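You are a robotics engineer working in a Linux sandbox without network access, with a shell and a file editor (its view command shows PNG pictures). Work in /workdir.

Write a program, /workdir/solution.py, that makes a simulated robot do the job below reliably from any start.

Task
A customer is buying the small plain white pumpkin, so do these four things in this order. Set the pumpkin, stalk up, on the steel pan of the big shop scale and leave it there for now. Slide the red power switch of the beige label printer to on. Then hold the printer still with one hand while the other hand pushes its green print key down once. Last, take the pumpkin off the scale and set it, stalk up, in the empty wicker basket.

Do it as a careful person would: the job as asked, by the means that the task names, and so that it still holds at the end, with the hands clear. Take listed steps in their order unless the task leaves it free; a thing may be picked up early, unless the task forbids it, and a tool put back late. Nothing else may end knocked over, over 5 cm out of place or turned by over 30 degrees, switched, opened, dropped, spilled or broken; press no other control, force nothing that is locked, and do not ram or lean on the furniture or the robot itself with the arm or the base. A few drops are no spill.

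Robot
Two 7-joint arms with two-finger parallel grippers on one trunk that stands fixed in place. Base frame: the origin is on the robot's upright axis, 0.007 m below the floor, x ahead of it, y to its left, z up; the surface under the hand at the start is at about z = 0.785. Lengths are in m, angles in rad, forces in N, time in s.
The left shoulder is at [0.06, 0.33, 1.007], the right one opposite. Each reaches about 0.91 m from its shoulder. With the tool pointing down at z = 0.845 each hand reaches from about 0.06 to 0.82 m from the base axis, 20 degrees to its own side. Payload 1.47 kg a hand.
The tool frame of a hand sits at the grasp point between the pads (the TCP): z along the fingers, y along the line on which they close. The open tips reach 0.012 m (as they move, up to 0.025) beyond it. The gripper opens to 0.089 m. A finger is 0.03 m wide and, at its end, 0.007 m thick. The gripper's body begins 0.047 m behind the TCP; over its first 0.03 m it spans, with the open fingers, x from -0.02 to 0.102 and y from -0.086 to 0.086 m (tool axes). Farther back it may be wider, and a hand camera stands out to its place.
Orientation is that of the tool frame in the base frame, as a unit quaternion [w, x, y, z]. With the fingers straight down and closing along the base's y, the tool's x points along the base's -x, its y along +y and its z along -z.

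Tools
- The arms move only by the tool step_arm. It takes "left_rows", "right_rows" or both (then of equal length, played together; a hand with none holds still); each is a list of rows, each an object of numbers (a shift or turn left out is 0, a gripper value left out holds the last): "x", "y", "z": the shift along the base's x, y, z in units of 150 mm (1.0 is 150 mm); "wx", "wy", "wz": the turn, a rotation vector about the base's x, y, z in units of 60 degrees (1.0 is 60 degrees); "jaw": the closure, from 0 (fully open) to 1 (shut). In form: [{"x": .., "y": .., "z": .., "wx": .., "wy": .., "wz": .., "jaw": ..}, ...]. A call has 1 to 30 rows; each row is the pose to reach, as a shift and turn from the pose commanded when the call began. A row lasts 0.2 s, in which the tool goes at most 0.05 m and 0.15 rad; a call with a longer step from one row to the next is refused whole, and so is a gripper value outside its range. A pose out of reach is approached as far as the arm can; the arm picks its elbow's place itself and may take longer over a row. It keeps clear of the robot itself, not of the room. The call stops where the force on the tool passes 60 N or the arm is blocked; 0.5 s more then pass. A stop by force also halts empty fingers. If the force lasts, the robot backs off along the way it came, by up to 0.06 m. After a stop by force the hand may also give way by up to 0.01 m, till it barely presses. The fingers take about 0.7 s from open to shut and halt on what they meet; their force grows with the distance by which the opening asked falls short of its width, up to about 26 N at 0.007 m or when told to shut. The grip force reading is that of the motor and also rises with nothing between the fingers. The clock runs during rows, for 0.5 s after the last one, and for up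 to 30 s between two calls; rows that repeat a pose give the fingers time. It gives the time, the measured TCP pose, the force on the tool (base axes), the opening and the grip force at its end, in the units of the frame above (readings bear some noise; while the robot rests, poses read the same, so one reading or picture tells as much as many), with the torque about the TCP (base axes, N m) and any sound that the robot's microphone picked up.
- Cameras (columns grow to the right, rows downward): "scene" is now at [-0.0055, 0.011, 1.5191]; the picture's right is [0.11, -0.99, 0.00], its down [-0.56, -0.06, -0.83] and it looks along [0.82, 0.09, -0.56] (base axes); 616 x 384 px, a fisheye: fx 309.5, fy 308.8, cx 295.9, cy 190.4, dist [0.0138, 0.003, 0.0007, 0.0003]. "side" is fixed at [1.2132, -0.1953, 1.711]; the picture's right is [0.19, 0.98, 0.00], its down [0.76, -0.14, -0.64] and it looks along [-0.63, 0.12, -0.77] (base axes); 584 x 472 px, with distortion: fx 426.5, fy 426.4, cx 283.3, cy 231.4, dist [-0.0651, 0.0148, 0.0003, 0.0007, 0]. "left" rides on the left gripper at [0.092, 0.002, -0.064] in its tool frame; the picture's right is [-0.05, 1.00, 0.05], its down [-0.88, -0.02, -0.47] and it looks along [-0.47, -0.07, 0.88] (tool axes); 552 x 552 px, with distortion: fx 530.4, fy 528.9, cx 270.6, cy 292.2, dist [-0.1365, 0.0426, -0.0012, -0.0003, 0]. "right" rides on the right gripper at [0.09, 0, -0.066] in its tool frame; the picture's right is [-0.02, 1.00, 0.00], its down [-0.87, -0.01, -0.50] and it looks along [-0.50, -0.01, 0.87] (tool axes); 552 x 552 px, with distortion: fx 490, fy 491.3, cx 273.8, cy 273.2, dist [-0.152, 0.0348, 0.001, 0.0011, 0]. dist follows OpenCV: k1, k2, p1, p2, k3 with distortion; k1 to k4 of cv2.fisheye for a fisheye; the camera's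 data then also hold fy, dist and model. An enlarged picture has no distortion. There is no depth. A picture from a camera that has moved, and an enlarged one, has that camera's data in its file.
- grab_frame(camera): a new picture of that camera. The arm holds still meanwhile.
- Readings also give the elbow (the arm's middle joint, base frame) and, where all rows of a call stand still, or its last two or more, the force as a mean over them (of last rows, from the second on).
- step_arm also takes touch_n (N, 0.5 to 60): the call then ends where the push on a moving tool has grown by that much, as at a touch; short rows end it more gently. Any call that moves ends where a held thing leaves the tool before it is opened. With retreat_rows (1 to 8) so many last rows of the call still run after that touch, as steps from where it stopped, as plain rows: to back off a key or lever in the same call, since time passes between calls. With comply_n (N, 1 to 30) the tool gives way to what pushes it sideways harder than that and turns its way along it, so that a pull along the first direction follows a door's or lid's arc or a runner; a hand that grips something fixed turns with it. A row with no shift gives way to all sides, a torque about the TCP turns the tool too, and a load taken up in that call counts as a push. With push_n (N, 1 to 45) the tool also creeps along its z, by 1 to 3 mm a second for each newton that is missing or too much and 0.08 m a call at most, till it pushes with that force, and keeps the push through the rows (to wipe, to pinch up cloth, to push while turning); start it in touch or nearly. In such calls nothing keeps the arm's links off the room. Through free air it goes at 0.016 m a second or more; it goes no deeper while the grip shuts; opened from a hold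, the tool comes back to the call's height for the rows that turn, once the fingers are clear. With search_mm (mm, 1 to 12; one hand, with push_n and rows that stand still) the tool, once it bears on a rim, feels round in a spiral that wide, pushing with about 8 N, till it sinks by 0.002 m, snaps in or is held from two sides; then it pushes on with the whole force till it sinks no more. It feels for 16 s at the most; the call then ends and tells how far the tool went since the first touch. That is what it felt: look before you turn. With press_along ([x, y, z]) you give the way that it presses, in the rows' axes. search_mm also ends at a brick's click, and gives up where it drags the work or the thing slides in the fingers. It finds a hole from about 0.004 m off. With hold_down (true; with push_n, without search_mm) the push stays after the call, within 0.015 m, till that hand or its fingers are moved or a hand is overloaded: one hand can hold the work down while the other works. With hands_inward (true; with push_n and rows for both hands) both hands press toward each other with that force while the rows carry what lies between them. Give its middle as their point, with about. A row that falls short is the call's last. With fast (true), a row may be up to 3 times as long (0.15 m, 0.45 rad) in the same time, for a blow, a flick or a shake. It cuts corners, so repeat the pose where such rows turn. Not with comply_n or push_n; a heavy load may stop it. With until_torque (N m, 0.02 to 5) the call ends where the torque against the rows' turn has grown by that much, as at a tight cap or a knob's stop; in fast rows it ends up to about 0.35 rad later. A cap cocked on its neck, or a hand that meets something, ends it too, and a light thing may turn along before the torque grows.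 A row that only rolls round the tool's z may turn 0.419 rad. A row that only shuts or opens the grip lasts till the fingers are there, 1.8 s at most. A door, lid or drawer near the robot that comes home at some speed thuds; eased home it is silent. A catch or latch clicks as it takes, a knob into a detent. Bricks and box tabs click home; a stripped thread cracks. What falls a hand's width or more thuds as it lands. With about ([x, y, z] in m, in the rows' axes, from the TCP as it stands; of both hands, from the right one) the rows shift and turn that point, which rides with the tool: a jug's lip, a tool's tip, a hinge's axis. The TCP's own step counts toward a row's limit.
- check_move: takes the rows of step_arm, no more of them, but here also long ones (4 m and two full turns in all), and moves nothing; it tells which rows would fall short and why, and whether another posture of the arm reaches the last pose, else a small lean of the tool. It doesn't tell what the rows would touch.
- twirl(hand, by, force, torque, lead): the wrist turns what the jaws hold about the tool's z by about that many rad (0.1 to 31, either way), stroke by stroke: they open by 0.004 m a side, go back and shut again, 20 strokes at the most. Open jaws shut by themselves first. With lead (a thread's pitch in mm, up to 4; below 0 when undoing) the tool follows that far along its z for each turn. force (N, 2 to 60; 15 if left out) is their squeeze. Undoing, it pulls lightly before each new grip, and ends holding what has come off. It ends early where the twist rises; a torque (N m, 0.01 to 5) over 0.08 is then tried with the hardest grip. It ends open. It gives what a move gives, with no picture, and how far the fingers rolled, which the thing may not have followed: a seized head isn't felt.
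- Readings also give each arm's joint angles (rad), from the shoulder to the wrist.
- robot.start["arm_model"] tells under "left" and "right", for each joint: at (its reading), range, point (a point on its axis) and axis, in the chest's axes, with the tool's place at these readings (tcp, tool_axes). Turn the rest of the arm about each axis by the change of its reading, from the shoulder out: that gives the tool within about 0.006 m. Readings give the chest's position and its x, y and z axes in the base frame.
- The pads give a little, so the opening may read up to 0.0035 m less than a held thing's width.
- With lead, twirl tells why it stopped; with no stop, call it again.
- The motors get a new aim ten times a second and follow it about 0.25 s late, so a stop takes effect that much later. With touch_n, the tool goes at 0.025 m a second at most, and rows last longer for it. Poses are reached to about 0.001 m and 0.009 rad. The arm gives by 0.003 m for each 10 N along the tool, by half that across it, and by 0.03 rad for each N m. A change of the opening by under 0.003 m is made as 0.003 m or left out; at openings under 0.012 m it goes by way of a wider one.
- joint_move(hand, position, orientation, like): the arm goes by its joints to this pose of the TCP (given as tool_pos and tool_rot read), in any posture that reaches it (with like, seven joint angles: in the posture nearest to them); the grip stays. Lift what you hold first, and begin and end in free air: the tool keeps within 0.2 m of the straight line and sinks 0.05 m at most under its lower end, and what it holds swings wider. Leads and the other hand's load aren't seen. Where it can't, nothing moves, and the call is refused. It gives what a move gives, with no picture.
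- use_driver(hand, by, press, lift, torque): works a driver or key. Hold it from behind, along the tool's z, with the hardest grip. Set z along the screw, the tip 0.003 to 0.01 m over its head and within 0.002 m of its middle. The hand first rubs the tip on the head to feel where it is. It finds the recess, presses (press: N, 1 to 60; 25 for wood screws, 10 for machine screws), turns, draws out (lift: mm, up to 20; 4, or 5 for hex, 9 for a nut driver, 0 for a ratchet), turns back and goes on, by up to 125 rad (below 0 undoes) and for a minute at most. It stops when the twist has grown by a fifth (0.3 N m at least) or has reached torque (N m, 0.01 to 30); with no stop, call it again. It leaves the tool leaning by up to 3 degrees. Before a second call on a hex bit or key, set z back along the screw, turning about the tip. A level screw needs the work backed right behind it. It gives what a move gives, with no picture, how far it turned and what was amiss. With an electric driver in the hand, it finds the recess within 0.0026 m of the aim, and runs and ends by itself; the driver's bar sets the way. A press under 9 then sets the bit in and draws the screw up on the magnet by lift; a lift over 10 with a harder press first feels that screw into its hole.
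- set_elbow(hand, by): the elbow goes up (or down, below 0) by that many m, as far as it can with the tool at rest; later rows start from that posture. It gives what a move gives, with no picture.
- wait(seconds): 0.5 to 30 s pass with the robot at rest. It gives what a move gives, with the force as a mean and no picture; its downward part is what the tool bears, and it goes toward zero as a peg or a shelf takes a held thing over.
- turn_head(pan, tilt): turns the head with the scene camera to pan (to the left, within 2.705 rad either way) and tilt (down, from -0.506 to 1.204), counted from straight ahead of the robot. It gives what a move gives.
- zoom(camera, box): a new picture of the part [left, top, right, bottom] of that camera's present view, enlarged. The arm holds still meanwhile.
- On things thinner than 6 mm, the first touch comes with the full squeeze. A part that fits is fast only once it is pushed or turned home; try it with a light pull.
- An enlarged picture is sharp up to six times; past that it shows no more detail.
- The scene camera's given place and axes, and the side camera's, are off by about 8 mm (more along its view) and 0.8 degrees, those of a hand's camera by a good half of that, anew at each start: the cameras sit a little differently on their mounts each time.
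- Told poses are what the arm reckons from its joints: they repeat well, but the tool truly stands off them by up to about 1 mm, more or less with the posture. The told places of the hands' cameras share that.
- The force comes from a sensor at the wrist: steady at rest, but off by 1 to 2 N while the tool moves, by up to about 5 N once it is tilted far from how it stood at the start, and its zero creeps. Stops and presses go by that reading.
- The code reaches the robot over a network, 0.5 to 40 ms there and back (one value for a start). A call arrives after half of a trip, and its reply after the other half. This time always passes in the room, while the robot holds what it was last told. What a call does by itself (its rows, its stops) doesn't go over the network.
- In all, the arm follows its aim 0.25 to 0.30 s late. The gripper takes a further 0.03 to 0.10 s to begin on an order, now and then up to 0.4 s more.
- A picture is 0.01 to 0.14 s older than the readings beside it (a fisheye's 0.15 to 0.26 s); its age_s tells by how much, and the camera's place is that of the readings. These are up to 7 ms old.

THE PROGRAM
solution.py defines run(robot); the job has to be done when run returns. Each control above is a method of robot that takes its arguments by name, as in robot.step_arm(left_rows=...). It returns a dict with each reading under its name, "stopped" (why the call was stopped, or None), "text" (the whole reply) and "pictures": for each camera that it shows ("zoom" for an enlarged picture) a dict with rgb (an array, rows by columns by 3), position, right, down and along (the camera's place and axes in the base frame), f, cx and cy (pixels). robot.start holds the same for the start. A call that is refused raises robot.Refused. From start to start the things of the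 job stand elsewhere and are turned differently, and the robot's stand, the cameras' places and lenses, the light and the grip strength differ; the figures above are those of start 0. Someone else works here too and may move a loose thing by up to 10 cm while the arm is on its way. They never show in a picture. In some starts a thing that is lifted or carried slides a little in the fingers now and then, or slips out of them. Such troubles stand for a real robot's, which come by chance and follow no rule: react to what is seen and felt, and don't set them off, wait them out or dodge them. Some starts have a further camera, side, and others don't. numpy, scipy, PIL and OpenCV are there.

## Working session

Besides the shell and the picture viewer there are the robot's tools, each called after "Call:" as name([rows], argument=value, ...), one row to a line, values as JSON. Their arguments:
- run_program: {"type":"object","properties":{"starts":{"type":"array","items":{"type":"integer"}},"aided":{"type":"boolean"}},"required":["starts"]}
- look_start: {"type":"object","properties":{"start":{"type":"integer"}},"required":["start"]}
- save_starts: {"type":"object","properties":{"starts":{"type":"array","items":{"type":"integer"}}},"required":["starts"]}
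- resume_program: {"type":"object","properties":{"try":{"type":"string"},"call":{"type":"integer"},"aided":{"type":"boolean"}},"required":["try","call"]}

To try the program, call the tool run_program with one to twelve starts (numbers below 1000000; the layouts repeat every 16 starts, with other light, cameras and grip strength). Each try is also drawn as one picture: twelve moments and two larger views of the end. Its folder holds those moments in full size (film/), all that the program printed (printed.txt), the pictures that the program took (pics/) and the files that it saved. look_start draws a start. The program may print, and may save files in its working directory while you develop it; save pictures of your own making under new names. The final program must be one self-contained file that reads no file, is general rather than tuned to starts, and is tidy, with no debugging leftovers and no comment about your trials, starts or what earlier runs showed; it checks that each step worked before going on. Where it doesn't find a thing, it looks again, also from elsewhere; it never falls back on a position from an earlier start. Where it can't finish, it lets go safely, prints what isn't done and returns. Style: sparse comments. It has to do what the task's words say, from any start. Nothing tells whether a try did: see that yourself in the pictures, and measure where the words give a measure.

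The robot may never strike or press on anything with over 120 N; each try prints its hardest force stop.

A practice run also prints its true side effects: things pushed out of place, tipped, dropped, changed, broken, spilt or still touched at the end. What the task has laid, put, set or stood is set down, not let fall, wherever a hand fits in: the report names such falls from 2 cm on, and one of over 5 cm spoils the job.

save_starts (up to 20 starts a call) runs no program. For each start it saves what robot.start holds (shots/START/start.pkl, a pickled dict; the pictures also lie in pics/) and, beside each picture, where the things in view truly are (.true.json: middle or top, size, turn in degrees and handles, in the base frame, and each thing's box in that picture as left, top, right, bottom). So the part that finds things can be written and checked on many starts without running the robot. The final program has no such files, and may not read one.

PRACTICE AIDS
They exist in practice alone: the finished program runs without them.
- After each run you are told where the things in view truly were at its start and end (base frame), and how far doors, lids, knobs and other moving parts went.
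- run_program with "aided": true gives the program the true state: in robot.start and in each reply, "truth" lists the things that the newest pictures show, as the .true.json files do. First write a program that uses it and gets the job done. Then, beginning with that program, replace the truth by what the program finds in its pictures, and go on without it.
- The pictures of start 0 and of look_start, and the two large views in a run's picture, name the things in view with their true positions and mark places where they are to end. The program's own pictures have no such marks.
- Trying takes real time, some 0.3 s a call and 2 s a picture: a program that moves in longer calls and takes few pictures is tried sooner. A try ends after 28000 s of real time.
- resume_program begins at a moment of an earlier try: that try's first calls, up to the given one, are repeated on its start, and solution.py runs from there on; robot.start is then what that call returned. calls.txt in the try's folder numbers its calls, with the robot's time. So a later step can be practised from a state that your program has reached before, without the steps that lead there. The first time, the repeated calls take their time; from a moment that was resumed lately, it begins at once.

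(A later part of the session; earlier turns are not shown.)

```bash
cd /workdir && cat src/5_job.py
```

```text
# ---------------------------------------------------------------- the job

class Job:
    def __init__(self, robot):
        self.readings = dict(robot.start)
        self.arms = [Arm(robot, name, self.readings) for name in ("right", "left")]
        self.room, self.things, self.jammed = None, {}, []

    def look_around(self):
        relief = survey(self.arms)
        counter, scale = relief.corner[2], find_scale(relief)
        printer = scale and find_printer(relief.views, counter, scale.size)
        basket = printer and find_basket(relief, printer.size)
        if not basket:
            raise Trouble("not all things of the job are to be seen")
        last = self.things.get("pumpkin")
        pumpkin = (best_of((found for support in (0, PAN_TOP * scale.size)
                            for found in find_pumpkins(relief.views, counter + support, printer.size)), .4)
                   or last or Pumpkin(basket.foot, size=printer.size))
        pumpkin = replace(pumpkin, size=(last or pumpkin).size)
        self.room = Room(relief, scale=scale, basket=basket, printer=printer, pumpkin=pumpkin)
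        self.things = self.room.things

    # ---- getting about

    def other(self, arm):
        return self.arms[arm is self.arms[0]]

    def other_balls(self, arm):
        other = self.other(arm)
        return other.chain.balls(other.angles, other.hand)

    def follow_route(self, arm, pose):
        for margin in (.05, .025, .008):
            path = self.room.route(arm.chain, arm.pose, pose, arm.hand, margin, self.other_balls(arm))
            if path:
                rise = path[:1] if arm.distance_to(path[0]) > .002 else []
                legs = (rise, .02), (path[1:], .045), ([pose], .02)
                return all(arm.go(*leg, step=step) for leg, step in legs if leg)
        return False

    def travel(self, arm, pose):
        """Bring the empty hand to a pose, unwinding the arm if need be; False if there is no way."""
        there = not arm.wound and self.follow_route(arm, pose)
        if arm.wound:
            self.park(arm)
            there = self.follow_route(arm, pose)
        return there

    def park(self, arm):
        rest = arm.rest(self.room.counter)
        if arm.distance_to(rest) > .02 and not self.follow_route(arm, rest):
            arm.move((at_height(arm.pose[0], rest[0][2]), arm.pose[1]))
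        if arm.distance_to(rest) > .02 or abs(arm.angles[2]) > .5:
            arm.swing(rest)

    def look_at(self, spot, standpoint):
        """A picture of a spot, from as near to a standpoint above it as a hand gets."""
        arms = sorted(self.arms, key=lambda arm: apart(arm.chain.shoulder, spot) + apart(arm.pose[0], spot))
        offsets = sorted(itertools.product((0, .02, .05, .1, .2), (0, .06, -.05, .13, .2)),
                         key=lambda offset: 2 * offset[0] + abs(offset[1]))
        for (nearer, rise), arm, swivel in itertools.product(offsets, arms, (0, .7, -.7)):
            out = heading(spot - arm.chain.shoulder)
            pose = arm.viewing(spot + yawed(out) @ np.add(standpoint, (-nearer, 0, rise)), spot, out + swivel)
            if arm.chain.spare_reach(pose) > .008 and self.room.clearance(placed(OPEN_HAND, pose)) > .03:
                self.park(self.other(arm))
                if self.travel(arm, pose):
                    if arm.hand is not OPEN_HAND:
                        arm.jaw(0)
                    return arm.look()
        return None

    def search(self, name, find):
        """Find a thing anew from close above: from other sides if it is unclear, and over the whole counter."""
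        last = self.things[name].foot
        elsewhere = sorted(grid((.3, .55, .8), np.linspace(-.62, .62, 6), self.room.counter), key=partial(apart, last))
        overviews = filter(None, (self.look_at(spot, (0, 0, .45)) for spot in [last, *elsewhere]))
        hints = (found.foot for found in map(find, overviews) if found)
        for spot in itertools.chain([last], hints):
            for standpoint in ((0, 0, .27), (-.14, 0, .27), (-.04, .14, .27), (-.04, -.14, .27), (-.22, 0, .3)):
                view = self.look_at(spot, standpoint)
                found = view and find(view)
                if found and apart(found.foot, spot) > .02:
                    spot, view = found.foot, self.look_at(found.foot, (0, 0, .27))
                    found = view and find(view)
                if found and found.fit > .72:
                    self.room.put(name, found)
                    return found, view
        raise Trouble(f"the {name} is not to be found")

    # ---- the pumpkin

    def support_under(self, place, margin=0.0):
        """What would bear a thing at this place, and its height."""
        for name, half, top in (("scale", PAN_HALF, PAN_TOP), ("basket", BASKET_HALF, BASKET_FLOOR)):
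            if (abs(self.things[name].local(place)[:2]) < half - margin).all():
                return name, self.things[name].at(top * UP)[2]
        return "counter", self.room.counter

    def pumpkin_in(self, view):
        """The pumpkin in a view from above. Off the counter, its apparent size tells how high it stands."""
        known, counter, guesses = self.things["pumpkin"], self.room.counter, []
        for support in (known.foot[2], *np.arange(counter, counter + .12, .07 * (view.place[2] - counter))):
            if not best_of(guesses, .8):
                guesses += find_pumpkins([view], support, known.size)
        found = best_of(guesses, .55)
        if not found:
            return None
        factor, on_counter = known.size / found.size, view.share_to(found.foot, counter)
        if abs(factor - on_counter) < .026 and self.support_under(found.foot)[0] == "counter":
            factor = on_counter
        return found.farther(view, factor)

    def pan_site(self, pumpkin):
        scale = self.things["scale"]
        feet = scale.at(grid((-.04, -.02, 0), np.linspace(-.07, .07, 5), PAN_TOP))
        return placings_at(righted(pumpkin), feet, scale.foot, .09)

    def basket_site(self, pumpkin):
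        basket = self.things["basket"]
        feet = basket.at(grid((-.025, 0, .025), np.linspace(-.06, .06, 5), BASKET_FLOOR))
        return placings_at(righted(pumpkin), feet, basket.foot, .12)

    def counter_site(self, pumpkin):
        near = self.things["scale"].foot * [.6, 0, 1], pumpkin.foot
        feet = [foot for spot in near for foot in sorted(self.room.bare, key=partial(apart, spot))[:12]]
        return placings_at(pumpkin, np.unique(feet, axis=0), pumpkin.foot, .4)

    def righting_site(self, pumpkin):
        site = self.counter_site(righted(pumpkin))
        site = [replace(p, foot=p.foot + ROLL_OUT * at_height(p.axes[:, 2], 0)) for p in site]
        return [p for p in site if self.room.gap_at(p.centre) > .06]

    def sliding_site(self, pumpkin):
        """Placings on the surface that the pumpkin lies on, with nothing in between."""
        site = {"scale": self.pan_site, "basket": self.basket_site, "counter": self.counter_site}
        start = pumpkin.at(.05 * UP)
        narrowest = min(self.room.gap_at(start), .045) - .004
        feet = [foot for foot in np.unique([p.foot for p in site[self.support_under(start)[0]](pumpkin)], axis=0)
                if self.room.gap_at(np.linspace(start, at_height(foot, start[2]), 30)) > narrowest]
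        return [replace(p, fit=-10 * apart(p.foot, start) - np.linalg.norm(turn_between(p.axes, pumpkin.axes)))
                for p in placings_at(pumpkin, feet, start, 1)]

    def carry_path(self, arm, grip, goal):
        """Poses from where the pumpkin stands to goal, or None."""
        other = self.other(arm)
        parked = other.chain.balls(other.chain.posture(other.rest(self.room.counter)), OPEN_HAND)
        pumpkin = self.things["pumpkin"]
        start, end = grip.on(pumpkin), grip.on(goal)
        path, stages = [start, moved(start, grip.lift * UP)], [end]
        if pumpkin.tilt - goal.tilt > 1:
            stages.insert(0, (end[0], turn_onto(goal.axes @ pumpkin.axes[2], UP) @ end[1]))
        for pose in [moved(stage, grip.lift * UP) for stage in stages]:
            route = self.room.route(arm.chain, path[-1], pose, grip.loaded, grip.margin, parked, ["pumpkin"])
            if not route or max(place[2] for place, _ in route) > pose[0][2] + grip.climb:
                return None
            path += route
        return None if arm.chain.posture(end) is None else [*path, pose, end]

    def plan(self, site, later_site=None):
        """Bring a hand up to the pumpkin, to take it to a site: straight, by way of the counter, or sliding first."""
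        pumpkin = self.things["pumpkin"]
        firm = [Grip(pumpkin, *way) for way in itertools.product(WIDTHS, (1, -1), TILTS)]
        firm = [grip for grip in firm if grip.cost < np.inf]
        for grip in firm:
            grip.cost += 2 * sum(grip.lean <= lean + 4 + 10 * (lean < 10) for lean in self.jammed)
        shallow = [ShoulderGrip(pumpkin, i * np.pi / 8, tilt) for i in range(16) for tilt in (0, .3)]
        for grips, first, then in ((firm, site, later_site), (firm, self.counter_site, site),
                                   (shallow, self.sliding_site, self.counter_site)):
            placings = on_the_way(self.room, self.arms, firm, first(pumpkin), then and then(pumpkin))
            for arm, grip, goal in transfers(self.room, self.arms, grips, pumpkin, placings) if placings else ():
                path = self.carry_path(arm, grip, goal)
                if path:
                    self.park(self.other(arm))
                    if self.travel(arm, backed(path[0], APPROACH)) and arm.reaches(path):
                        return arm, grip, path
        raise Trouble("no hand can get at the pumpkin")

    def bring_pumpkin(self, onto, *sites):
        carried = False
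        for attempt in range(12):
            pumpkin, view = self.search("pumpkin", self.pumpkin_in)
            name, level = self.support_under(pumpkin.foot, .04)
            if carried and name == onto and pumpkin.upright:
                if abs(pumpkin.foot[2] - level) > .02 or (onto == "basket" and not amid_wicker(view, pumpkin)):
                    raise Trouble(f"the {onto} is no longer where it was")
                return
            arm, grip, path = self.plan(*sites) if pumpkin.tilt < .7 else self.plan(self.righting_site)
            arm.jaw(0)
            arm.tare()
            carried = False
            if isinstance(grip, ShoulderGrip):
                self.slide(arm, path)
            elif self.pick(arm, grip, .0035 + .0007 * attempt):
                carried = self.carry(arm, path)
        raise Trouble("the pumpkin doesn't get there")

    def note_place(self, arm):
        foot = at_height(arm.pose[0], self.support_under(arm.pose[0])[1])
        self.things["pumpkin"] = replace(self.things["pumpkin"], foot=foot)

    def slide(self, arm, path):
        wedged = arm.move(path[0], step=.002, touch_n=5)
        if arm.jaw(.07 if wedged else 1) > .04:
            short = arm.pose[0] - path[0][0]
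            arm.move(*[moved(pose, short) for pose in path[1:]], step=.005, turn_step=.08, touch_n=15)
            self.note_place(arm)
        self.release(arm)

    def pick(self, arm, grip, tolerance):
        """Take the pumpkin just off its support. Jaws that close too far hold it only by its shoulder."""
        pumpkin = self.things["pumpkin"]
        pose = grip.on(pumpkin)
        if arm.move(backed(pose, .06), step=.005, touch_n=4) or pumpkin_moved(arm.look(), pumpkin):
            self.room.balked.append(pose)
        else:
            if not arm.move(backed(pose, .018), step=.004, touch_n=5) or arm.distance_to(pose) < .025:
                arm.move(backed(pose, -.005), step=.0012, touch_n=6)
            if (pose[0] - arm.pose[0]) @ pose[1][:, 2] > .005:
                self.jammed.append(grip.lean)
            elif arm.jaw(1) > grip.width - tolerance:
                arm.shift(.012 * UP, step=.004)
                if arm.read("width") > grip.width - tolerance and arm.load() > .6:
                    return True
                self.set_down(arm, pose[0][2])
        self.release(arm)
        return False

    def carry(self, arm, path):
        """Carry the pumpkin along a path and set it down, or else take it back; False if it slips out."""
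        least, weight = arm.read("width") - .02, arm.unladen - arm.read("mean force")[2]

        def holding():
            return arm.read("width") > least

        def landed(pose):
            arm.tare(weight)
            return not holding() or self.set_down(arm, pose[0][2])

        stopped = (arm.move(path[1], step=.007) or arm.move(path[2], step=.02)
                   or arm.move(*path[3:-2], step=.02, turn_step=.12) or arm.distance_to(path[-3]) > .02
                   or arm.move(path[-2], step=.005, touch_n=5))
        barred = (stopped and holding()) or not landed(path[-1])
        if barred:
            passed = np.argmin([arm.distance_to(pose) + .1 * arm.angle_to(pose) for pose in path])
            arm.move(*path[max(passed - 1, 1):0:-1], step=.02, turn_step=.12)
            landed(path[0])
        held = holding()
        if not held:
            arm.jaw(0)
            arm.tare()
        self.note_place(arm)
        self.release(arm)
        if held and barred:
            raise Trouble("the way with the pumpkin is barred")
        return held

    def set_down(self, arm, z):
        """Lower the load till it is borne, at a TCP height of about z; False if nothing bears it."""
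        for i in range(30):
            if arm.load() < .4:
                return True
            if i % 3 == 0:
                stopped = arm.move((at_height(arm.pose[0], z - .015), arm.pose[1]), step=.0012, touch_n=2)
                if stopped and "blocked" in stopped:
                    break
            arm.shift(-.0012 * UP)
        return False

    def release(self, arm):
        """Open, rise off the pumpkin and draw back; if it sticks between the open jaws, rock it free."""
        arm.jaw(0)
        start, rot = arm.pose
        up = unit(np.cross(rot[:, 1], np.cross(UP, rot[:, 1])))
        for _ in range(24):
            arm.shift(.008 * up, step=.003)
            if arm.load() > .9:
                if not self.set_down(arm, start[2]):
                    break
                arm.move(*[(arm.pose[0] + .0008 * i * up, turn(angle * rot[:, 1]) @ rot)
                           for i, angle in enumerate((0, .12, -.12, .12, -.12, 0))], step=.003, turn_step=.08)
            elif (arm.pose[0] - start) @ up > .054 + .04 * rot[:, 2] @ up:
                return arm.move(backed(arm.pose, APPROACH - .015), step=.007)
        raise Trouble("the pumpkin sticks in the hand")

    def weigh(self):
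        self.bring_pumpkin("scale", self.pan_site, self.basket_site)

    def pack(self):
        self.bring_pumpkin("basket", self.basket_site)

    # ---- the printer

    def printer_in(self, view):
        known = self.things["printer"]
        return find_printer([view], self.room.counter, known.size, known)

    def poise(self, contact):
        """Bring the shut fingers up to a contact; False if the printer has moved or something is in the way."""
        arm = contact.arm
        if self.travel(arm, backed(contact.poised, APPROACH)) and not printer_moved(arm.look(), self.things["printer"]):
            contact.idle = arm.steady_force()
            if not arm.move(contact.poised, step=.005, touch_n=3):
                return True
        self.room.balked.append(contact.pose)
        return False

    def take_hold(self, hold, force):
        """Stand the fingers against the printer's side, or press them on its top with this force."""
        arm = hold.arm
        if not hold.way[2]:
            arm.move(hold.pose, step=.002, touch_n=3)
        elif arm.shift(-.016 * UP, step=.0012, touch_n=3) and abs(hold.offset[2]) < .005:
            for _ in range(12):
                if hold.ease(force):
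                    break
        else:
            return False
        hold.pose = arm.pose
        return True

    def push_home(self, hold, work, stroke, running):
        """Push a control till, late in its stroke, it resists more than while it ran."""
        arm, clicks = work.arm, work.arm.clicks
        arm.move(work.pose, step=.002)
        for _ in range(60):
            stopped = work.advance(.002)
            push, gone = work.push, (work.offset - hold.offset) @ work.way
            if arm.clicks > clicks:
                running = min(running, push)
            elif gone < .55 * stroke:
                running = max(running, push)
            if push > running + 5:
                return True
            if stopped or np.linalg.norm(work.force) > 55 or gone > stroke + .006:
                break
            if np.linalg.norm(hold.offset) > .0015 and hold.force @ work.way < push - 2:
                hold.advance(min(-hold.offset @ hold.way, .002))
        return arm.clicks > clicks

    def let_go(self, hold, work):
        """Take the strain off both hands together where they oppose each other, then draw them away."""
        for contacts in [(work, hold)] if hold.way @ work.way < -.5 else [(work,), (hold,)]:
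            contacts = [contact for contact in contacts if contact.idle is not None]
            for _ in range(15):
                if all([contact.ease(0) for contact in contacts]):
                    break
            for contact in contacts:
                contact.arm.shift(-STANDOFF * contact.way, step=.003)
                contact.arm.move(backed(contact.arm.pose, APPROACH), step=.02)

    def work_printer(self, holds, push, stroke, hold_force, least_force):
        """Hold the printer with one hand and push a control home with the other; False if that didn't work."""
        hold, work = two_handed(self.room, self.arms, holds, push, stroke)
        self.park(work.arm)
        hold.arm.jaw(1)
        work.arm.jaw(1)
        done = (self.poise(hold) and self.take_hold(hold, hold_force)
                and self.poise(work) and self.push_home(hold, work, stroke, least_force))
        self.let_go(hold, work)
        return done

    def switch_setting(self):
        printer, view = self.search("printer", self.printer_in)
        from_aside = (self.look_at(printer.foot, standpoint) for standpoint in ring(.07, .27, 3))
        for view in filter(None, itertools.chain([view], from_aside)):
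            travel = switch_travel(view, printer)
            if travel is not None:
                return travel
        raise Trouble("the switch is not to be seen")

    def switch_on(self):
        home = False
        for force in (0, 0, 12, 24, 36, None):
            if self.switch_setting() > (.85 if home else .93):
                return
            if force is None:
                raise Trouble("the switch doesn't go to on")
            printer = self.things["printer"]
            way, rots = yawed(printer.yaw)[:, 1], finger_postures(printer.yaw)
            holds = [pushing(rots, printer.at(FAR_WALL), -way), pressing(rots, printer.at((.011, .015, PRINTER_TOP)))]
            home = self.work_printer(holds, pushing(rots, printer.at(SWITCH_SIDE), way),
                                     SWITCH_STROKE * printer.size, 30, force)

    def print_label(self):
        for _ in range(5):
            printer, _ = self.search("printer", self.printer_in)
            rots = finger_postures(printer.yaw)
            holds = [pressing(rots, spot) for spot in printer.at(grid(.011, (-.015, -.04), PRINTER_TOP))]
            if self.work_printer(holds, pressing(rots, printer.at(KEY)), KEY_STROKE * printer.size, 14, 15):
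                return
        raise Trouble("the print key doesn't go down")

    def stand_clear(self):
        """Set down what is held, and take both hands away."""
        for arm in self.arms:
            with suppress(Trouble, arm.robot.Refused):
                if self.room and arm.read("width") > .03 and arm.read("grip_force") > 5:
                    self.set_down(arm, self.room.counter)
                    self.release(arm)
                elif self.room and self.room.clearance(placed(arm.hand, arm.pose)) < .02:
                    arm.move(backed(arm.pose, APPROACH), step=.01)
        for arm in sorted(self.arms, key=lambda arm: -arm.side * arm.pose[0][1]) if self.room else ():
            with suppress(Trouble, arm.robot.Refused):
                self.park(arm)


def run(robot):
    job = Job(robot)
    steps = {"setting the pumpkin on the scale": job.weigh, "switching the printer on": job.switch_on,
             "pushing the print key": job.print_label, "setting the pumpkin in the basket": job.pack}
    for _ in range(4):
        try:
            job.look_around()
            for name in list(steps):
                steps[name]()
                del steps[name]
        except (Trouble, robot.Refused) as trouble:
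            print(f"Held up: {trouble}.")
        job.stand_clear()
        if not steps:
            print("Done.")
            return
    print(f"Not done: {', '.join(steps)}.")
```

```bash
cd /workdir && cat src/2_survey.py src/3_things.py
```

```text
TALLEST = .3


def matches(a, b):
    """Pixels of the same spots in two views."""
    (pa, da), (pb, db) = a.features, b.features
    if min(len(pa), len(pb)) < 10:
        return np.zeros((0, 2)), np.zeros((0, 2))
    pairs = [m for m, n in cv2.BFMatcher().knnMatch(da, db, k=2) if m.distance < .72 * n.distance]
    pa, pb = pa[[m.queryIdx for m in pairs]], pb[[m.trainIdx for m in pairs]]
    if len(pairs) < 12:
        return pa[:0], pb[:0]
    _, agree = cv2.findHomography(pa, pb, cv2.RANSAC, 1.5)
    keep = np.flatnonzero(agree) if agree is not None and agree.sum() >= 10 else []
    keep = keep[::len(keep) // 50 + 1]
    return pa[keep], pb[keep]


def calibrate(arms, views, matched):
    """Correct the cameras' mounts till all views agree on the counter's grain; returns the counter's height."""
    levels = np.arange(.55, 1.0, .004)
    pairs, heights = [], []
    for a, b in itertools.combinations(views, 2):
        pa, pb = matched(a, b)
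        if len(pa) and np.linalg.norm(a.place - b.place) > .05:
            z = levels[:, None, None]
            misfit = np.median(np.linalg.norm(a.on_plane(pa, z) - b.on_plane(pb, z), axis=2), axis=1)
            pairs.append((a, b, pa, pb, misfit))
            heights += [np.argmin(misfit)] * len(pa)
    if len(pairs) < 6:
        raise Trouble("the counter can't be made out")
    level = int(np.median(heights))
    pairs = [pair for pair in pairs if pair[4][level] < .03]
    spread = np.tile(np.repeat([.003, .006], 3), len(arms))

    def residuals(x):
        for arm, mount in zip(arms, x[1:].reshape(-1, 6)):
            arm.mount[:] = mount
        return np.concatenate([(a.on_plane(pa, x[0]) - b.on_plane(pb, x[0]))[:, :2].ravel()
                               * 700 / np.hypot(a.place[2] - x[0], b.place[2] - x[0])
                               for a, b, pa, pb, _ in pairs] + [np.tile(x[1:] / spread / 6, 36)])

    x = np.r_[levels[level], np.concatenate([arm.mount for arm in arms])]
    for tolerance in (4, .7):
        x = least_squares(residuals, x, loss="cauchy", f_scale=tolerance, x_scale=.001, ftol=1e-4).x
    residuals(x)
    return float(x[0])


class Relief:
    """Heights over a part of the counter, from the level at which the views agree."""
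    CELL = .004

    def __init__(self, views, counter, low, high):
        self.views, self.corner = views, at_height(low, counter)
        self.shape = tuple(np.int32(np.subtract(high, low) / self.CELL))
        self.fine = tuple(2 * n for n in self.shape)
        self.levels = np.arange(0, TALLEST, self.CELL)
        self.agreement = np.zeros((len(self.levels), *self.shape), np.float32)
        for i, level in enumerate(self.levels):
            corner = self.corner + [-self.CELL / 4, -self.CELL / 4, level]
            total, squares, count = np.zeros((3, *self.fine), np.float32)
            for view in views:
                flat = view.flatten(view.detail, corner, self.CELL / 2, self.fine)
                total += flat
                squares += flat * flat
                count += flat != 0
            count = np.maximum(count, 1)
            likeness = self.pooled((total * total - squares) / np.maximum(count * (count - 1), 1))
            self.agreement[i] = likeness / (self.pooled(squares / count) + .1) * self.pooled(1 - 1 / count)

    def pooled(self, image):
        return cv2.GaussianBlur(cv2.resize(image, self.shape[::-1], interpolation=cv2.INTER_AREA), (0, 0), 1.2)

    def agreement_at(self, points):
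        cells = (points - self.corner) / self.CELL
        return ndimage.map_coordinates(self.agreement, np.roll(cells, 1, axis=1).T, order=1)

    def surface(self, height):
        return self.corner + np.dstack([*np.indices(self.shape) * self.CELL, height])

    def skyline(self):
        """The top of all that stands on the counter. Plain things reach up to the lowest clear line of sight."""
        rows = self.agreement.transpose(1, 2, 0)
        height = np.float32([self.levels[np.argmax(row - .8 * self.levels, 1)] for row in rows])
        sure = (self.agreement.max(0) > .36) & (abs(height - cv2.medianBlur(height, 5)) < .01)
        sure = ndimage.binary_opening(sure, np.ones((3, 3)))
        surface, bound = self.surface(height), np.where(sure, height, TALLEST)
        details = [view.sample(view.detail, cv2.resize(surface, self.fine[::-1])) for view in self.views]
        total = sum(details)
        for view, own in zip(self.views, details):
            rest = total - own
            likeness = self.pooled(own * rest) / np.sqrt(self.pooled(own * own) * self.pooled(rest * rest) + .01)
            seen = surface[ndimage.binary_erosion(sure & (likeness > .5))] - self.corner
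            rays = view.place - self.corner - seen
            for level in self.levels[::2]:
                passed = (seen + rays * (level - seen[:, 2:]) / rays[:, 2:])[seen[:, 2] < level, :2]
                cells = tuple(np.clip(np.int32(passed / self.CELL + .5), 0, np.subtract(self.shape, 1)).T)
                bound[cells] = np.minimum(bound[cells], level)
        bare = np.argwhere(ndimage.grey_opening(sure & (height < .01), 17))
        counter = cv2.fillConvexPoly(np.zeros(self.shape), cv2.convexHull(np.int32(bare[:, ::-1])), 1)
        bound = np.where(np.maximum.accumulate(counter), ndimage.median_filter(bound, 3), -TALLEST)
        return self.surface(np.where(sure, bound, ndimage.grey_opening(bound, 5)))


# Camera place, spot looked at and the hand's azimuth for the left arm; the right one mirrors them.
STATIONS = [((.50, .53, 1.48), (.58, .57), .9), ((.34, .55, 1.51), (.32, .58), .8), ((.37, .42, 1.51), (.31, .43), .1),
            ((.56, .34, 1.47), (.68, .33), .2), ((.40, .27, 1.51), (.34, .27), -.3),
            ((.52, .14, 1.47), (.70, .08), -.5), ((.37, .08, 1.49), (.34, .05), -1.2)]


def survey(arms):
    """Look over the whole counter with both hands' cameras."""
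    rounds = [[arm.viewing(np.multiply(eye, (1, arm.side, 1)), (x, y * arm.side, .78), azimuth * arm.side)
               for eye, (x, y), azimuth in STATIONS] for arm in arms]
    views, matched = [], lru_cache(None)(matches)
    for arm, poses in zip(arms, rounds):
        arm.jaw(0)
        arm.go((at_height(arm.pose[0], max(arm.pose[0][2], 1.18)), arm.pose[1]))
        arm.swing(poses[0])
    for arm, poses in zip(arms, rounds):
        for pose in poses:
            arm.go(pose)
            views.append(arm.look())
        arm.swing(poses[1])
    counter = calibrate(arms, views, matched)
    for arm, poses in zip(arms, rounds):
        for way in (-1, 1):
            arm.swing((np.array([.42, arm.side * (.28 + .13 * way), counter + TALLEST + .06]),
                       pointing(1.8 * way * arm.side, 0)))
            views.append(arm.look())
        arm.swing(arm.rest(counter))
    return Relief(views, calibrate(arms, views, matched), (.1, -.84), (1.06, .84))


# ---------------------------------------------------------------- finding things

@dataclass(eq=False)
class Thing:
    """The point under a thing's middle, its turn, its size against its model, and how well the model fits."""
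    foot: np.ndarray
    yaw: float = 0.0
    size: float = 1.0
    fit: float = 0.0

    def at(self, points):
        return self.foot + self.size * np.asarray(points) @ yawed(self.yaw).T

    def local(self, points):
        return (np.asarray(points) - self.foot) @ yawed(self.yaw) / self.size

    def fitted(self, score, step):
        def varied(x):
            return Thing(at_height(x, self.foot[2]), *x[2:])

        x, fit = maximise(lambda x: score(varied(x)), [*self.foot[:2], self.yaw, self.size], step * np.r_[1, 1, 12, 6])
        return replace(varied(x), fit=fit)


def maximise(score, start, steps):
    options = dict(initial_simplex=np.eye(len(steps) + 1)[:, 1:], xatol=1 / 30, fatol=1)
    best = minimize(lambda x: -score(start + x * steps), 0 * steps, method="Nelder-Mead", options=options)
    return start + best.x * steps, -best.fun


def best_of(things, least):
    return max((thing for thing in things if thing.fit > least), key=lambda thing: thing.fit, default=None)


def grid(xs, ys, zs):
    return np.array(list(itertools.product(*map(np.atleast_1d, (xs, ys, zs)))), float)


def ring(radius, z, count):
    angles = np.arange(count) * 2 * np.pi / count
    return np.column_stack([radius * np.cos(angles), radius * np.sin(angles), np.full(count, z)])


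def frame(low, high, z, count):
    """Points along the sides of a level rectangle, and their outward normals."""
    xs, ys = np.linspace(low, high, count + 2)[1:-1].T
    points = np.vstack([grid(low[0], ys, z), grid(high[0], ys, z), grid(xs, low[1], z), grid(xs, high[1], z)])
    return points, np.repeat([[-1, 0, 0], [1, 0, 0], [0, -1, 0], [0, 1, 0]], count, axis=0)


def steps_across(view, thing, edges, gap):
    """How the tones just inside a thing's edges differ from those just outside."""
    points, normals = edges
    inside, outside = view.sample(view.tones, thing.at([points - gap * normals, points + gap * normals]))
    return (inside - outside) * (inside * outside != 0)


def spots(view, mix, radius, z, count):
    """The places at height z where a patch of that radius stands out most in a mix of the tones."""
    sigma = .7 * radius * view.lens[0, 0] / max(view.place[2] - z, .05)
    image = view.tones @ np.float32(mix)
    peak = (cv2.GaussianBlur(image, (0, 0), sigma) - cv2.GaussianBlur(image, (0, 0), 2 * sigma)) * view.valid
    rows, columns = np.nonzero((peak == ndimage.maximum_filter(peak, int(4 * sigma) | 1)) & (peak > 0))
    order = np.argsort(-peak[rows, columns])[:count]
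    return view.on_plane(np.column_stack([columns, rows])[order], z)


# Models at size 1. The scale's x points away from its front, the basket's along its short side.
PAN_HALF, PAN_TOP = np.array([.11, .148]), .1055
SCALE_MARKS = np.vstack([
    grid(np.linspace(-.1, .09, 12), (-.153, .153), .102), grid(-.12, np.linspace(-.14, .14, 15), .094),
    grid((-.162, -.156), (-.063, -.057), .066), grid(-.16, np.linspace(.065, .095, 4), .063)])
BASKET_HALF, BASKET_RIM, BASKET_FLOOR = np.array([.12, .164]), .118, .009
BASKET_MARKS = np.vstack([frame(-BASKET_HALF, BASKET_HALF, BASKET_RIM, 10)[0],
                          frame((-.08, -.12), (.08, .12), BASKET_FLOOR, 4)[0]])

# The printer's x points to its front; the switch slides along y, toward the key.
PRINTER_TOP, KEY_STROKE, SWITCH_STROKE = .075, .004, .016
KEY, SWITCH = np.array([.044, .03, .0875]), np.array([.044, -.0445, .0928])
SWITCH_SIDE, FAR_WALL = np.array([.044, -.0495, .08]), np.array([.044, .063, .061])
PANEL_EDGES = frame((-.0095, -.06), (.07, .06), PRINTER_TOP, 12)
KEY_EDGES = frame(KEY[:2] - (.013, .016), KEY[:2] + (.013, .016), KEY[2] - .001, 5)


# The pumpkin as balls (in mm) about its centre, narrowest along x; the brown eyes are its stalk and its navel.
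PUMPKIN = .001 * np.array([
    (-13.7, -5.6, -4.2, 27.5), (-20.6, -9.8, -1.0, 22.7), (-25.4, -13.5, 4.8, 18.4), (-25.8, -14.5, 10.3, 17.5),
    (-24.1, -14.8, 14.9, 15.8), (-10.3, -23.1, 7.2, 22.4), (-5.3, -14.7, -9.8, 23.4), (-7.7, -28.7, 5.2, 19.7),
    (-4.1, -19.0, -1.2, 26.9), (7.9, -19.8, -10.7, 22.0), (13.7, -30.0, 3.1, 22.1), (11.9, -25.2, -5.3, 22.8),
    (21.8, -16.5, -4.0, 22.4), (30.7, -23.0, -0.5, 13.2), (25.2, -18.9, 3.0, 18.7), (16.8, -11.4, -10.1, 21.5),
    (20.3, 4.6, 0.3, 25.0), (20.3, 6.1, -5.6, 23.0), (15.9, 5.1, -13.1, 20.1), (11.6, 15.9, -12.3, 20.5),
    (17.3, 23.9, 8.8, 16.0), (19.9, 27.6, 3.1, 14.8), (11.5, 19.2, -4.9, 24.7), (15.8, 27.7, -5.5, 17.1),
    (5.1, 32.4, 12.2, 15.2), (4.1, 27.9, -0.9, 20.5), (3.3, 33.7, -11.1, 14.6), (-0.2, 29.1, -16.2, 15.1),
    (-0.7, 32.2, 12.0, 17.2), (-1.9, 37.4, 15.2, 12.0), (-16.3, 28.2, 11.1, 16.4), (-13.9, 22.2, 7.5, 22.3),
    (-11.5, 14.9, -11.7, 22.2), (-13.5, 17.0, 0.9, 24.4), (-24.2, 6.3, -9.2, 17.2), (-21.7, 5.1, -15.0, 15.9),
    (-24.1, 5.2, -0.5, 19.7), (-20.0, 3.2, 3.1, 23.4), (-29.9, 1.7, 9.6, 12.8), (-19.4, 0.7, 9.7, 21.0)])
STALK, NAVEL = np.array([.0043, .0019, .0262]), np.array([-.0024, .0017, -.0309])
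BROWN, SPOKES = np.array([-.5, .7, 1]), ring(1, 0, 72)


@dataclass(eq=False)
class Pumpkin(Thing):
    """The pumpkin, lying any way up."""
    axes: np.ndarray = field(default_factory=partial(np.eye, 3))

    @property
    def tilt(self):
        return np.arccos(np.clip(self.axes[2, 2], -1, 1))

    @property
    def upright(self):
        return self.tilt < .25

    @cached_property
    def centre(self):
        return self.at(((PUMPKIN[:, 3] - PUMPKIN[:, :3] @ self.axes[2]).max() - .0014) * UP)

    def farther(self, view, factor):
        """The pumpkin that looks the same in a view, but is so many times as far off."""
        return replace(self, foot=view.place + (self.foot - view.place) * factor, size=self.size * factor)


def find_in_relief(relief, marks, yaws, sizes, least):
    """The placing of a model at which the relief best bears out its marks."""
    coarse = ndimage.maximum_filter1d([cv2.dilate(level, None)[::2, ::2].copy() for level in relief.agreement], 3, 0)
    rows, columns = coarse.shape[1:]
    coarse, guesses = np.pad(coarse, [(0, 0), (32, 32), (32, 32)]), []
    for yaw, size in itertools.product(yaws, sizes):
        offsets = Thing(np.zeros(3), yaw, size).at(marks) / relief.CELL / [2, 2, 1]
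        total = sum(coarse[k, i:i + rows, j:j + columns] for i, j, k in np.int32(offsets + [32.5, 32.5, .5]))
        cell = at_height(np.unravel_index(np.argmax(total), total.shape), 0)
        guesses.append(Thing(relief.corner + 2 * relief.CELL * cell, yaw, size, total.max()))
    guesses.sort(key=lambda thing: -thing.fit)
    return best_of((guess.fitted(lambda thing: relief.agreement_at(thing.at(marks)).mean(), .004)
                    for guess in guesses[:4]), least)


def find_scale(relief):
    return find_in_relief(relief, SCALE_MARKS, np.arange(-.6, .61, .06), np.arange(.88, 1.13, .03), .25)


def find_basket(relief, size):
    return find_in_relief(relief, BASKET_MARKS, np.arange(-1.56, 1.57, .06), size * np.array([.97, 1, 1.03]), .25)


def printer_edges(view, gap, thing):
    """How clearly the panel and the key stand out at each point of their edges."""
    return (steps_across(view, thing, PANEL_EDGES, gap) @ [1, 0, -1],
            steps_across(view, thing, KEY_EDGES, gap) @ [-.5, -1, 0])


def printer_score(view, gap, thing):
    return sum(np.tanh(steps / .5).sum() / max(np.count_nonzero(steps), .6 * len(steps))
               for steps in printer_edges(view, gap, thing))


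def printer_moved(view, printer):
    now = printer.fitted(partial(printer_score, view, .003), .001)
    steps = np.concatenate(printer_edges(view, .002, now))
    return (steps > .08).sum() < .45 * np.count_nonzero(steps) or apart(now.at(KEY), printer.at(KEY)) > .008


def find_printer(views, counter, size, last=None):
    """The printer, known by a green key on a pale panel."""
    guesses = [(np.inf, views[0], last)] if last else []
    for view in views:
        for key in spots(view, (0, -1, 0), .014 * size, counter + KEY[2] * size, 3):
            for yaw in np.arange(0, 2 * np.pi, .12):
                thing = Thing(key - size * yawed(yaw) @ KEY, yaw, size)
                guesses.append((printer_score(view, .005, thing), view, thing))
    found = []
    for _, view, thing in sorted(guesses, key=lambda guess: -guess[0])[:3]:
        for gap in (.003, .0012):
            thing = thing.fitted(partial(printer_score, view, gap), gap / 2)
        found.append(thing)
    return best_of(found, .6)


def switch_travel(view, printer):
    """How far the switch stands toward on, as a share of its stroke; None if it isn't seen."""
    along = np.arange(-.01, .03, .0005)
    tones = view.sample(view.tones, printer.at(SWITCH + grid(np.linspace(-.005, .005, 5), along, -.002)))
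    red = np.ma.masked_equal(tones[:, 1], 0).reshape(5, -1).mean(0)
    red = (red - red.min()).filled(0)
    knob = along[red > max(red.max() / 2, .15)]
    return (knob[0] + knob[-1]) / 2 / SWITCH_STROKE if len(knob) and .007 < np.ptp(knob) < .018 else None


def find_eyes(view, support, size):
    """Places that look like a brown eye amid a disc of plain white skin, and how much so."""
    eyes = spots(view, BROWN, .005 * size, support + .059 * size, 250)
    skin = np.vstack([ring(.013, 0, 12), ring(.023, 0, 18), ring(.033, -.005, 24)])
    around, beyond = (np.ma.masked_equal(view.sample(view.tones, eyes[:, None] + size * points), 0)
                      for points in (skin, ring(.062, -.025, 24)))
    tone = np.ma.median(around, axis=1)
    brown = (view.sample(view.tones, eyes) - tone).dot(BROWN)
    mottle = around.std(axis=1).dot([.3, 1, 1])
    bounded = .4 + np.tanh(np.ma.median(abs(beyond - tone[:, None]).sum(2), axis=1) / .6)
    lighter, _, yellower = (tone - np.median(view.tones[::4, ::4], axis=(0, 1))).T
    white = np.exp(3 * np.minimum(lighter - .25, 0) - 2 * np.maximum(yellower, -.3))
    return eyes, (white * bounded * brown / (mottle + .02)).filled(0) * (around[..., 0].count(axis=1) > 30)


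def pumpkin_moved(view, pumpkin):
    """Whether the stalk ought to show in a view, and doesn't."""
    shifts, stalk = np.linspace(-.005, .005, 11), pumpkin.centre + pumpkin.size * pumpkin.axes @ STALK
    probes = grid(shifts, shifts, 0)[:, None] + np.vstack([ring(.002, 0, 6), ring(.01, 0, 12)])
    brown = view.sample(view.tones, stalk + probes @ pumpkin.axes.T) @ BROWN
    contrast = brown[:, :6].mean(1) - np.percentile(brown[:, 6:], 80, axis=1)
    return unit(view.place - stalk) @ pumpkin.axes[:, 2] > .52 and contrast.max() < .3


def amid_wicker(view, pumpkin):
    """Whether a strong weave shows all round the pumpkin."""
    patches = ring(.08, 0, 12)[:, None] + grid(*[np.linspace(-.008, .008, 9)] * 2, 0)
    light = view.sample(view.tones, pumpkin.at(patches))[..., 0]
    return np.percentile(light.std(1), 25) > .1


def outline(axes, eye, distance):
    """How far the pumpkin reaches from an eye along each spoke, seen from that distance up the z axis."""
    centres = (PUMPKIN[:, :3] - eye) @ axes.T
    along = centres @ SPOKES.T
    inside = PUMPKIN[:, 3:] ** 2 + along ** 2 - (centres[:, :2] ** 2).sum(1, keepdims=True)
    return ((along + np.sqrt(abs(inside))) * (inside > 0) / (1 - centres[:, 2:] / distance)).max(0)


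TIPPINGS = np.array([turn(v) for v in grid(*[np.arange(-10, 11) * .12] * 2, 0) if v @ v < 1.5])
ASPECTS = [(eye, tippings, np.array([outline(axes, eye, .25) for axes in tippings]))
           for eye, tippings in ((STALK, TIPPINGS), (NAVEL, TIPPINGS * [1, -1, -1]))]


def fit_outline(view, spot, size):
    """The pumpkin with an eye at spot that best explains the edges; it fits if its outline shows round plain skin."""
    sight, step, spokes = view.place - spot, .00025, np.arange(len(SPOKES))
    facing, distance = turn_onto(UP, sight), np.linalg.norm(sight)
    tones = view.sample(view.tones, spot + SPOKES[:, None] * step * np.arange(440)[:, None] @ facing.T)

    def contrast(gap):
        inner, outer = np.roll(tones, gap, 1), np.roll(tones, -gap, 1)
        return np.linalg.norm((inner - outer) * (inner * outer != 0) * [4, 6, 6], axis=2)

    def along_outline(edges, eye, x):
        axes = turn(x[:3])
        reach = x[3] * outline(axes, eye, distance / x[3])
        values = ndimage.map_coordinates(edges, [spokes, reach / step], order=1)
        return np.average(values, weights=reach) * (abs(axes[2, 2]) > .3)

    def refined(edges, eye, x, spread):
        x, score = maximise(partial(along_outline, edges, eye), x, spread * np.array([1, 1, 1, .5]))
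        return score, eye, x

    coarse, fine, guesses = np.tanh(contrast(8)), contrast(3), []
    for eye, tippings, outlines in ASPECTS:
        sizes = size * np.array([.96, 1, 1.04])
        reaches = np.int32(sizes[:, None, None] * outlines / step + .5)
        scores = np.array([np.roll(coarse, -spin, 0)[spokes, reaches].mean(2) for spin in spokes])
        best = scores.max((1, 2))
        for spin in np.argsort(-best * (best == ndimage.maximum_filter1d(best, 5, mode="wrap")))[:4]:
            i, j = np.unravel_index(np.argmax(scores[spin]), scores.shape[1:])
            turned = turn_between(np.eye(3), yawed(heading(SPOKES[spin])) @ tippings[j])
            guesses.append(refined(coarse, eye, np.r_[turned, sizes[i]], .04))
    _, eye, x = refined(np.tanh(fine), *max(guesses, key=lambda guess: guess[0])[1:], .02)
    shows = np.float32(fine > np.roll(fine, 11, 1) + np.roll(fine, -11, 1))
    marked = np.mean([along_outline(np.float32(fine > 1.2), eye, x * [1, 1, 1, k]) for k in np.arange(.3, .9, .05)])
    found = Pumpkin(0 * UP, size=x[3], fit=along_outline(shows, eye, x) - 2 * marked, axes=facing @ turn(x[:3]))
    centre = spot - found.size * found.axes @ eye
    if found.tilt < .06:
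        found = replace(found, axes=yawed(heading(found.axes[:, 0])))
    return replace(found, foot=centre - found.centre)


def find_pumpkins(views, support, size):
    """What may be the pumpkin on a surface at height support."""
    seen = [(view, *eye) for view in views for eye in zip(*find_eyes(view, support, size)) if eye[1] > 1]
    if not seen:
        return []
    views, eyes, likeness = map(np.array, zip(*seen))
    distances = np.linalg.norm(eyes[:, None] - eyes, axis=2)
    votes, found = (distances < .006) @ likeness, []
    while votes.any() and len(found) < 8 and not best_of(found, .8):
        same = distances[np.argmax(votes)] < .006
        votes[same] = 0
        view, eye = min(zip(views[same], eyes[same]), key=lambda pair: apart(pair[0].place, pair[1]))
        pumpkin = fit_outline(view, eye, size)
        found.append(pumpkin.farther(view, view.share_to(pumpkin.foot, support)))
    return [thing for thing in found if abs(thing.size / size - 1) < .06]
```

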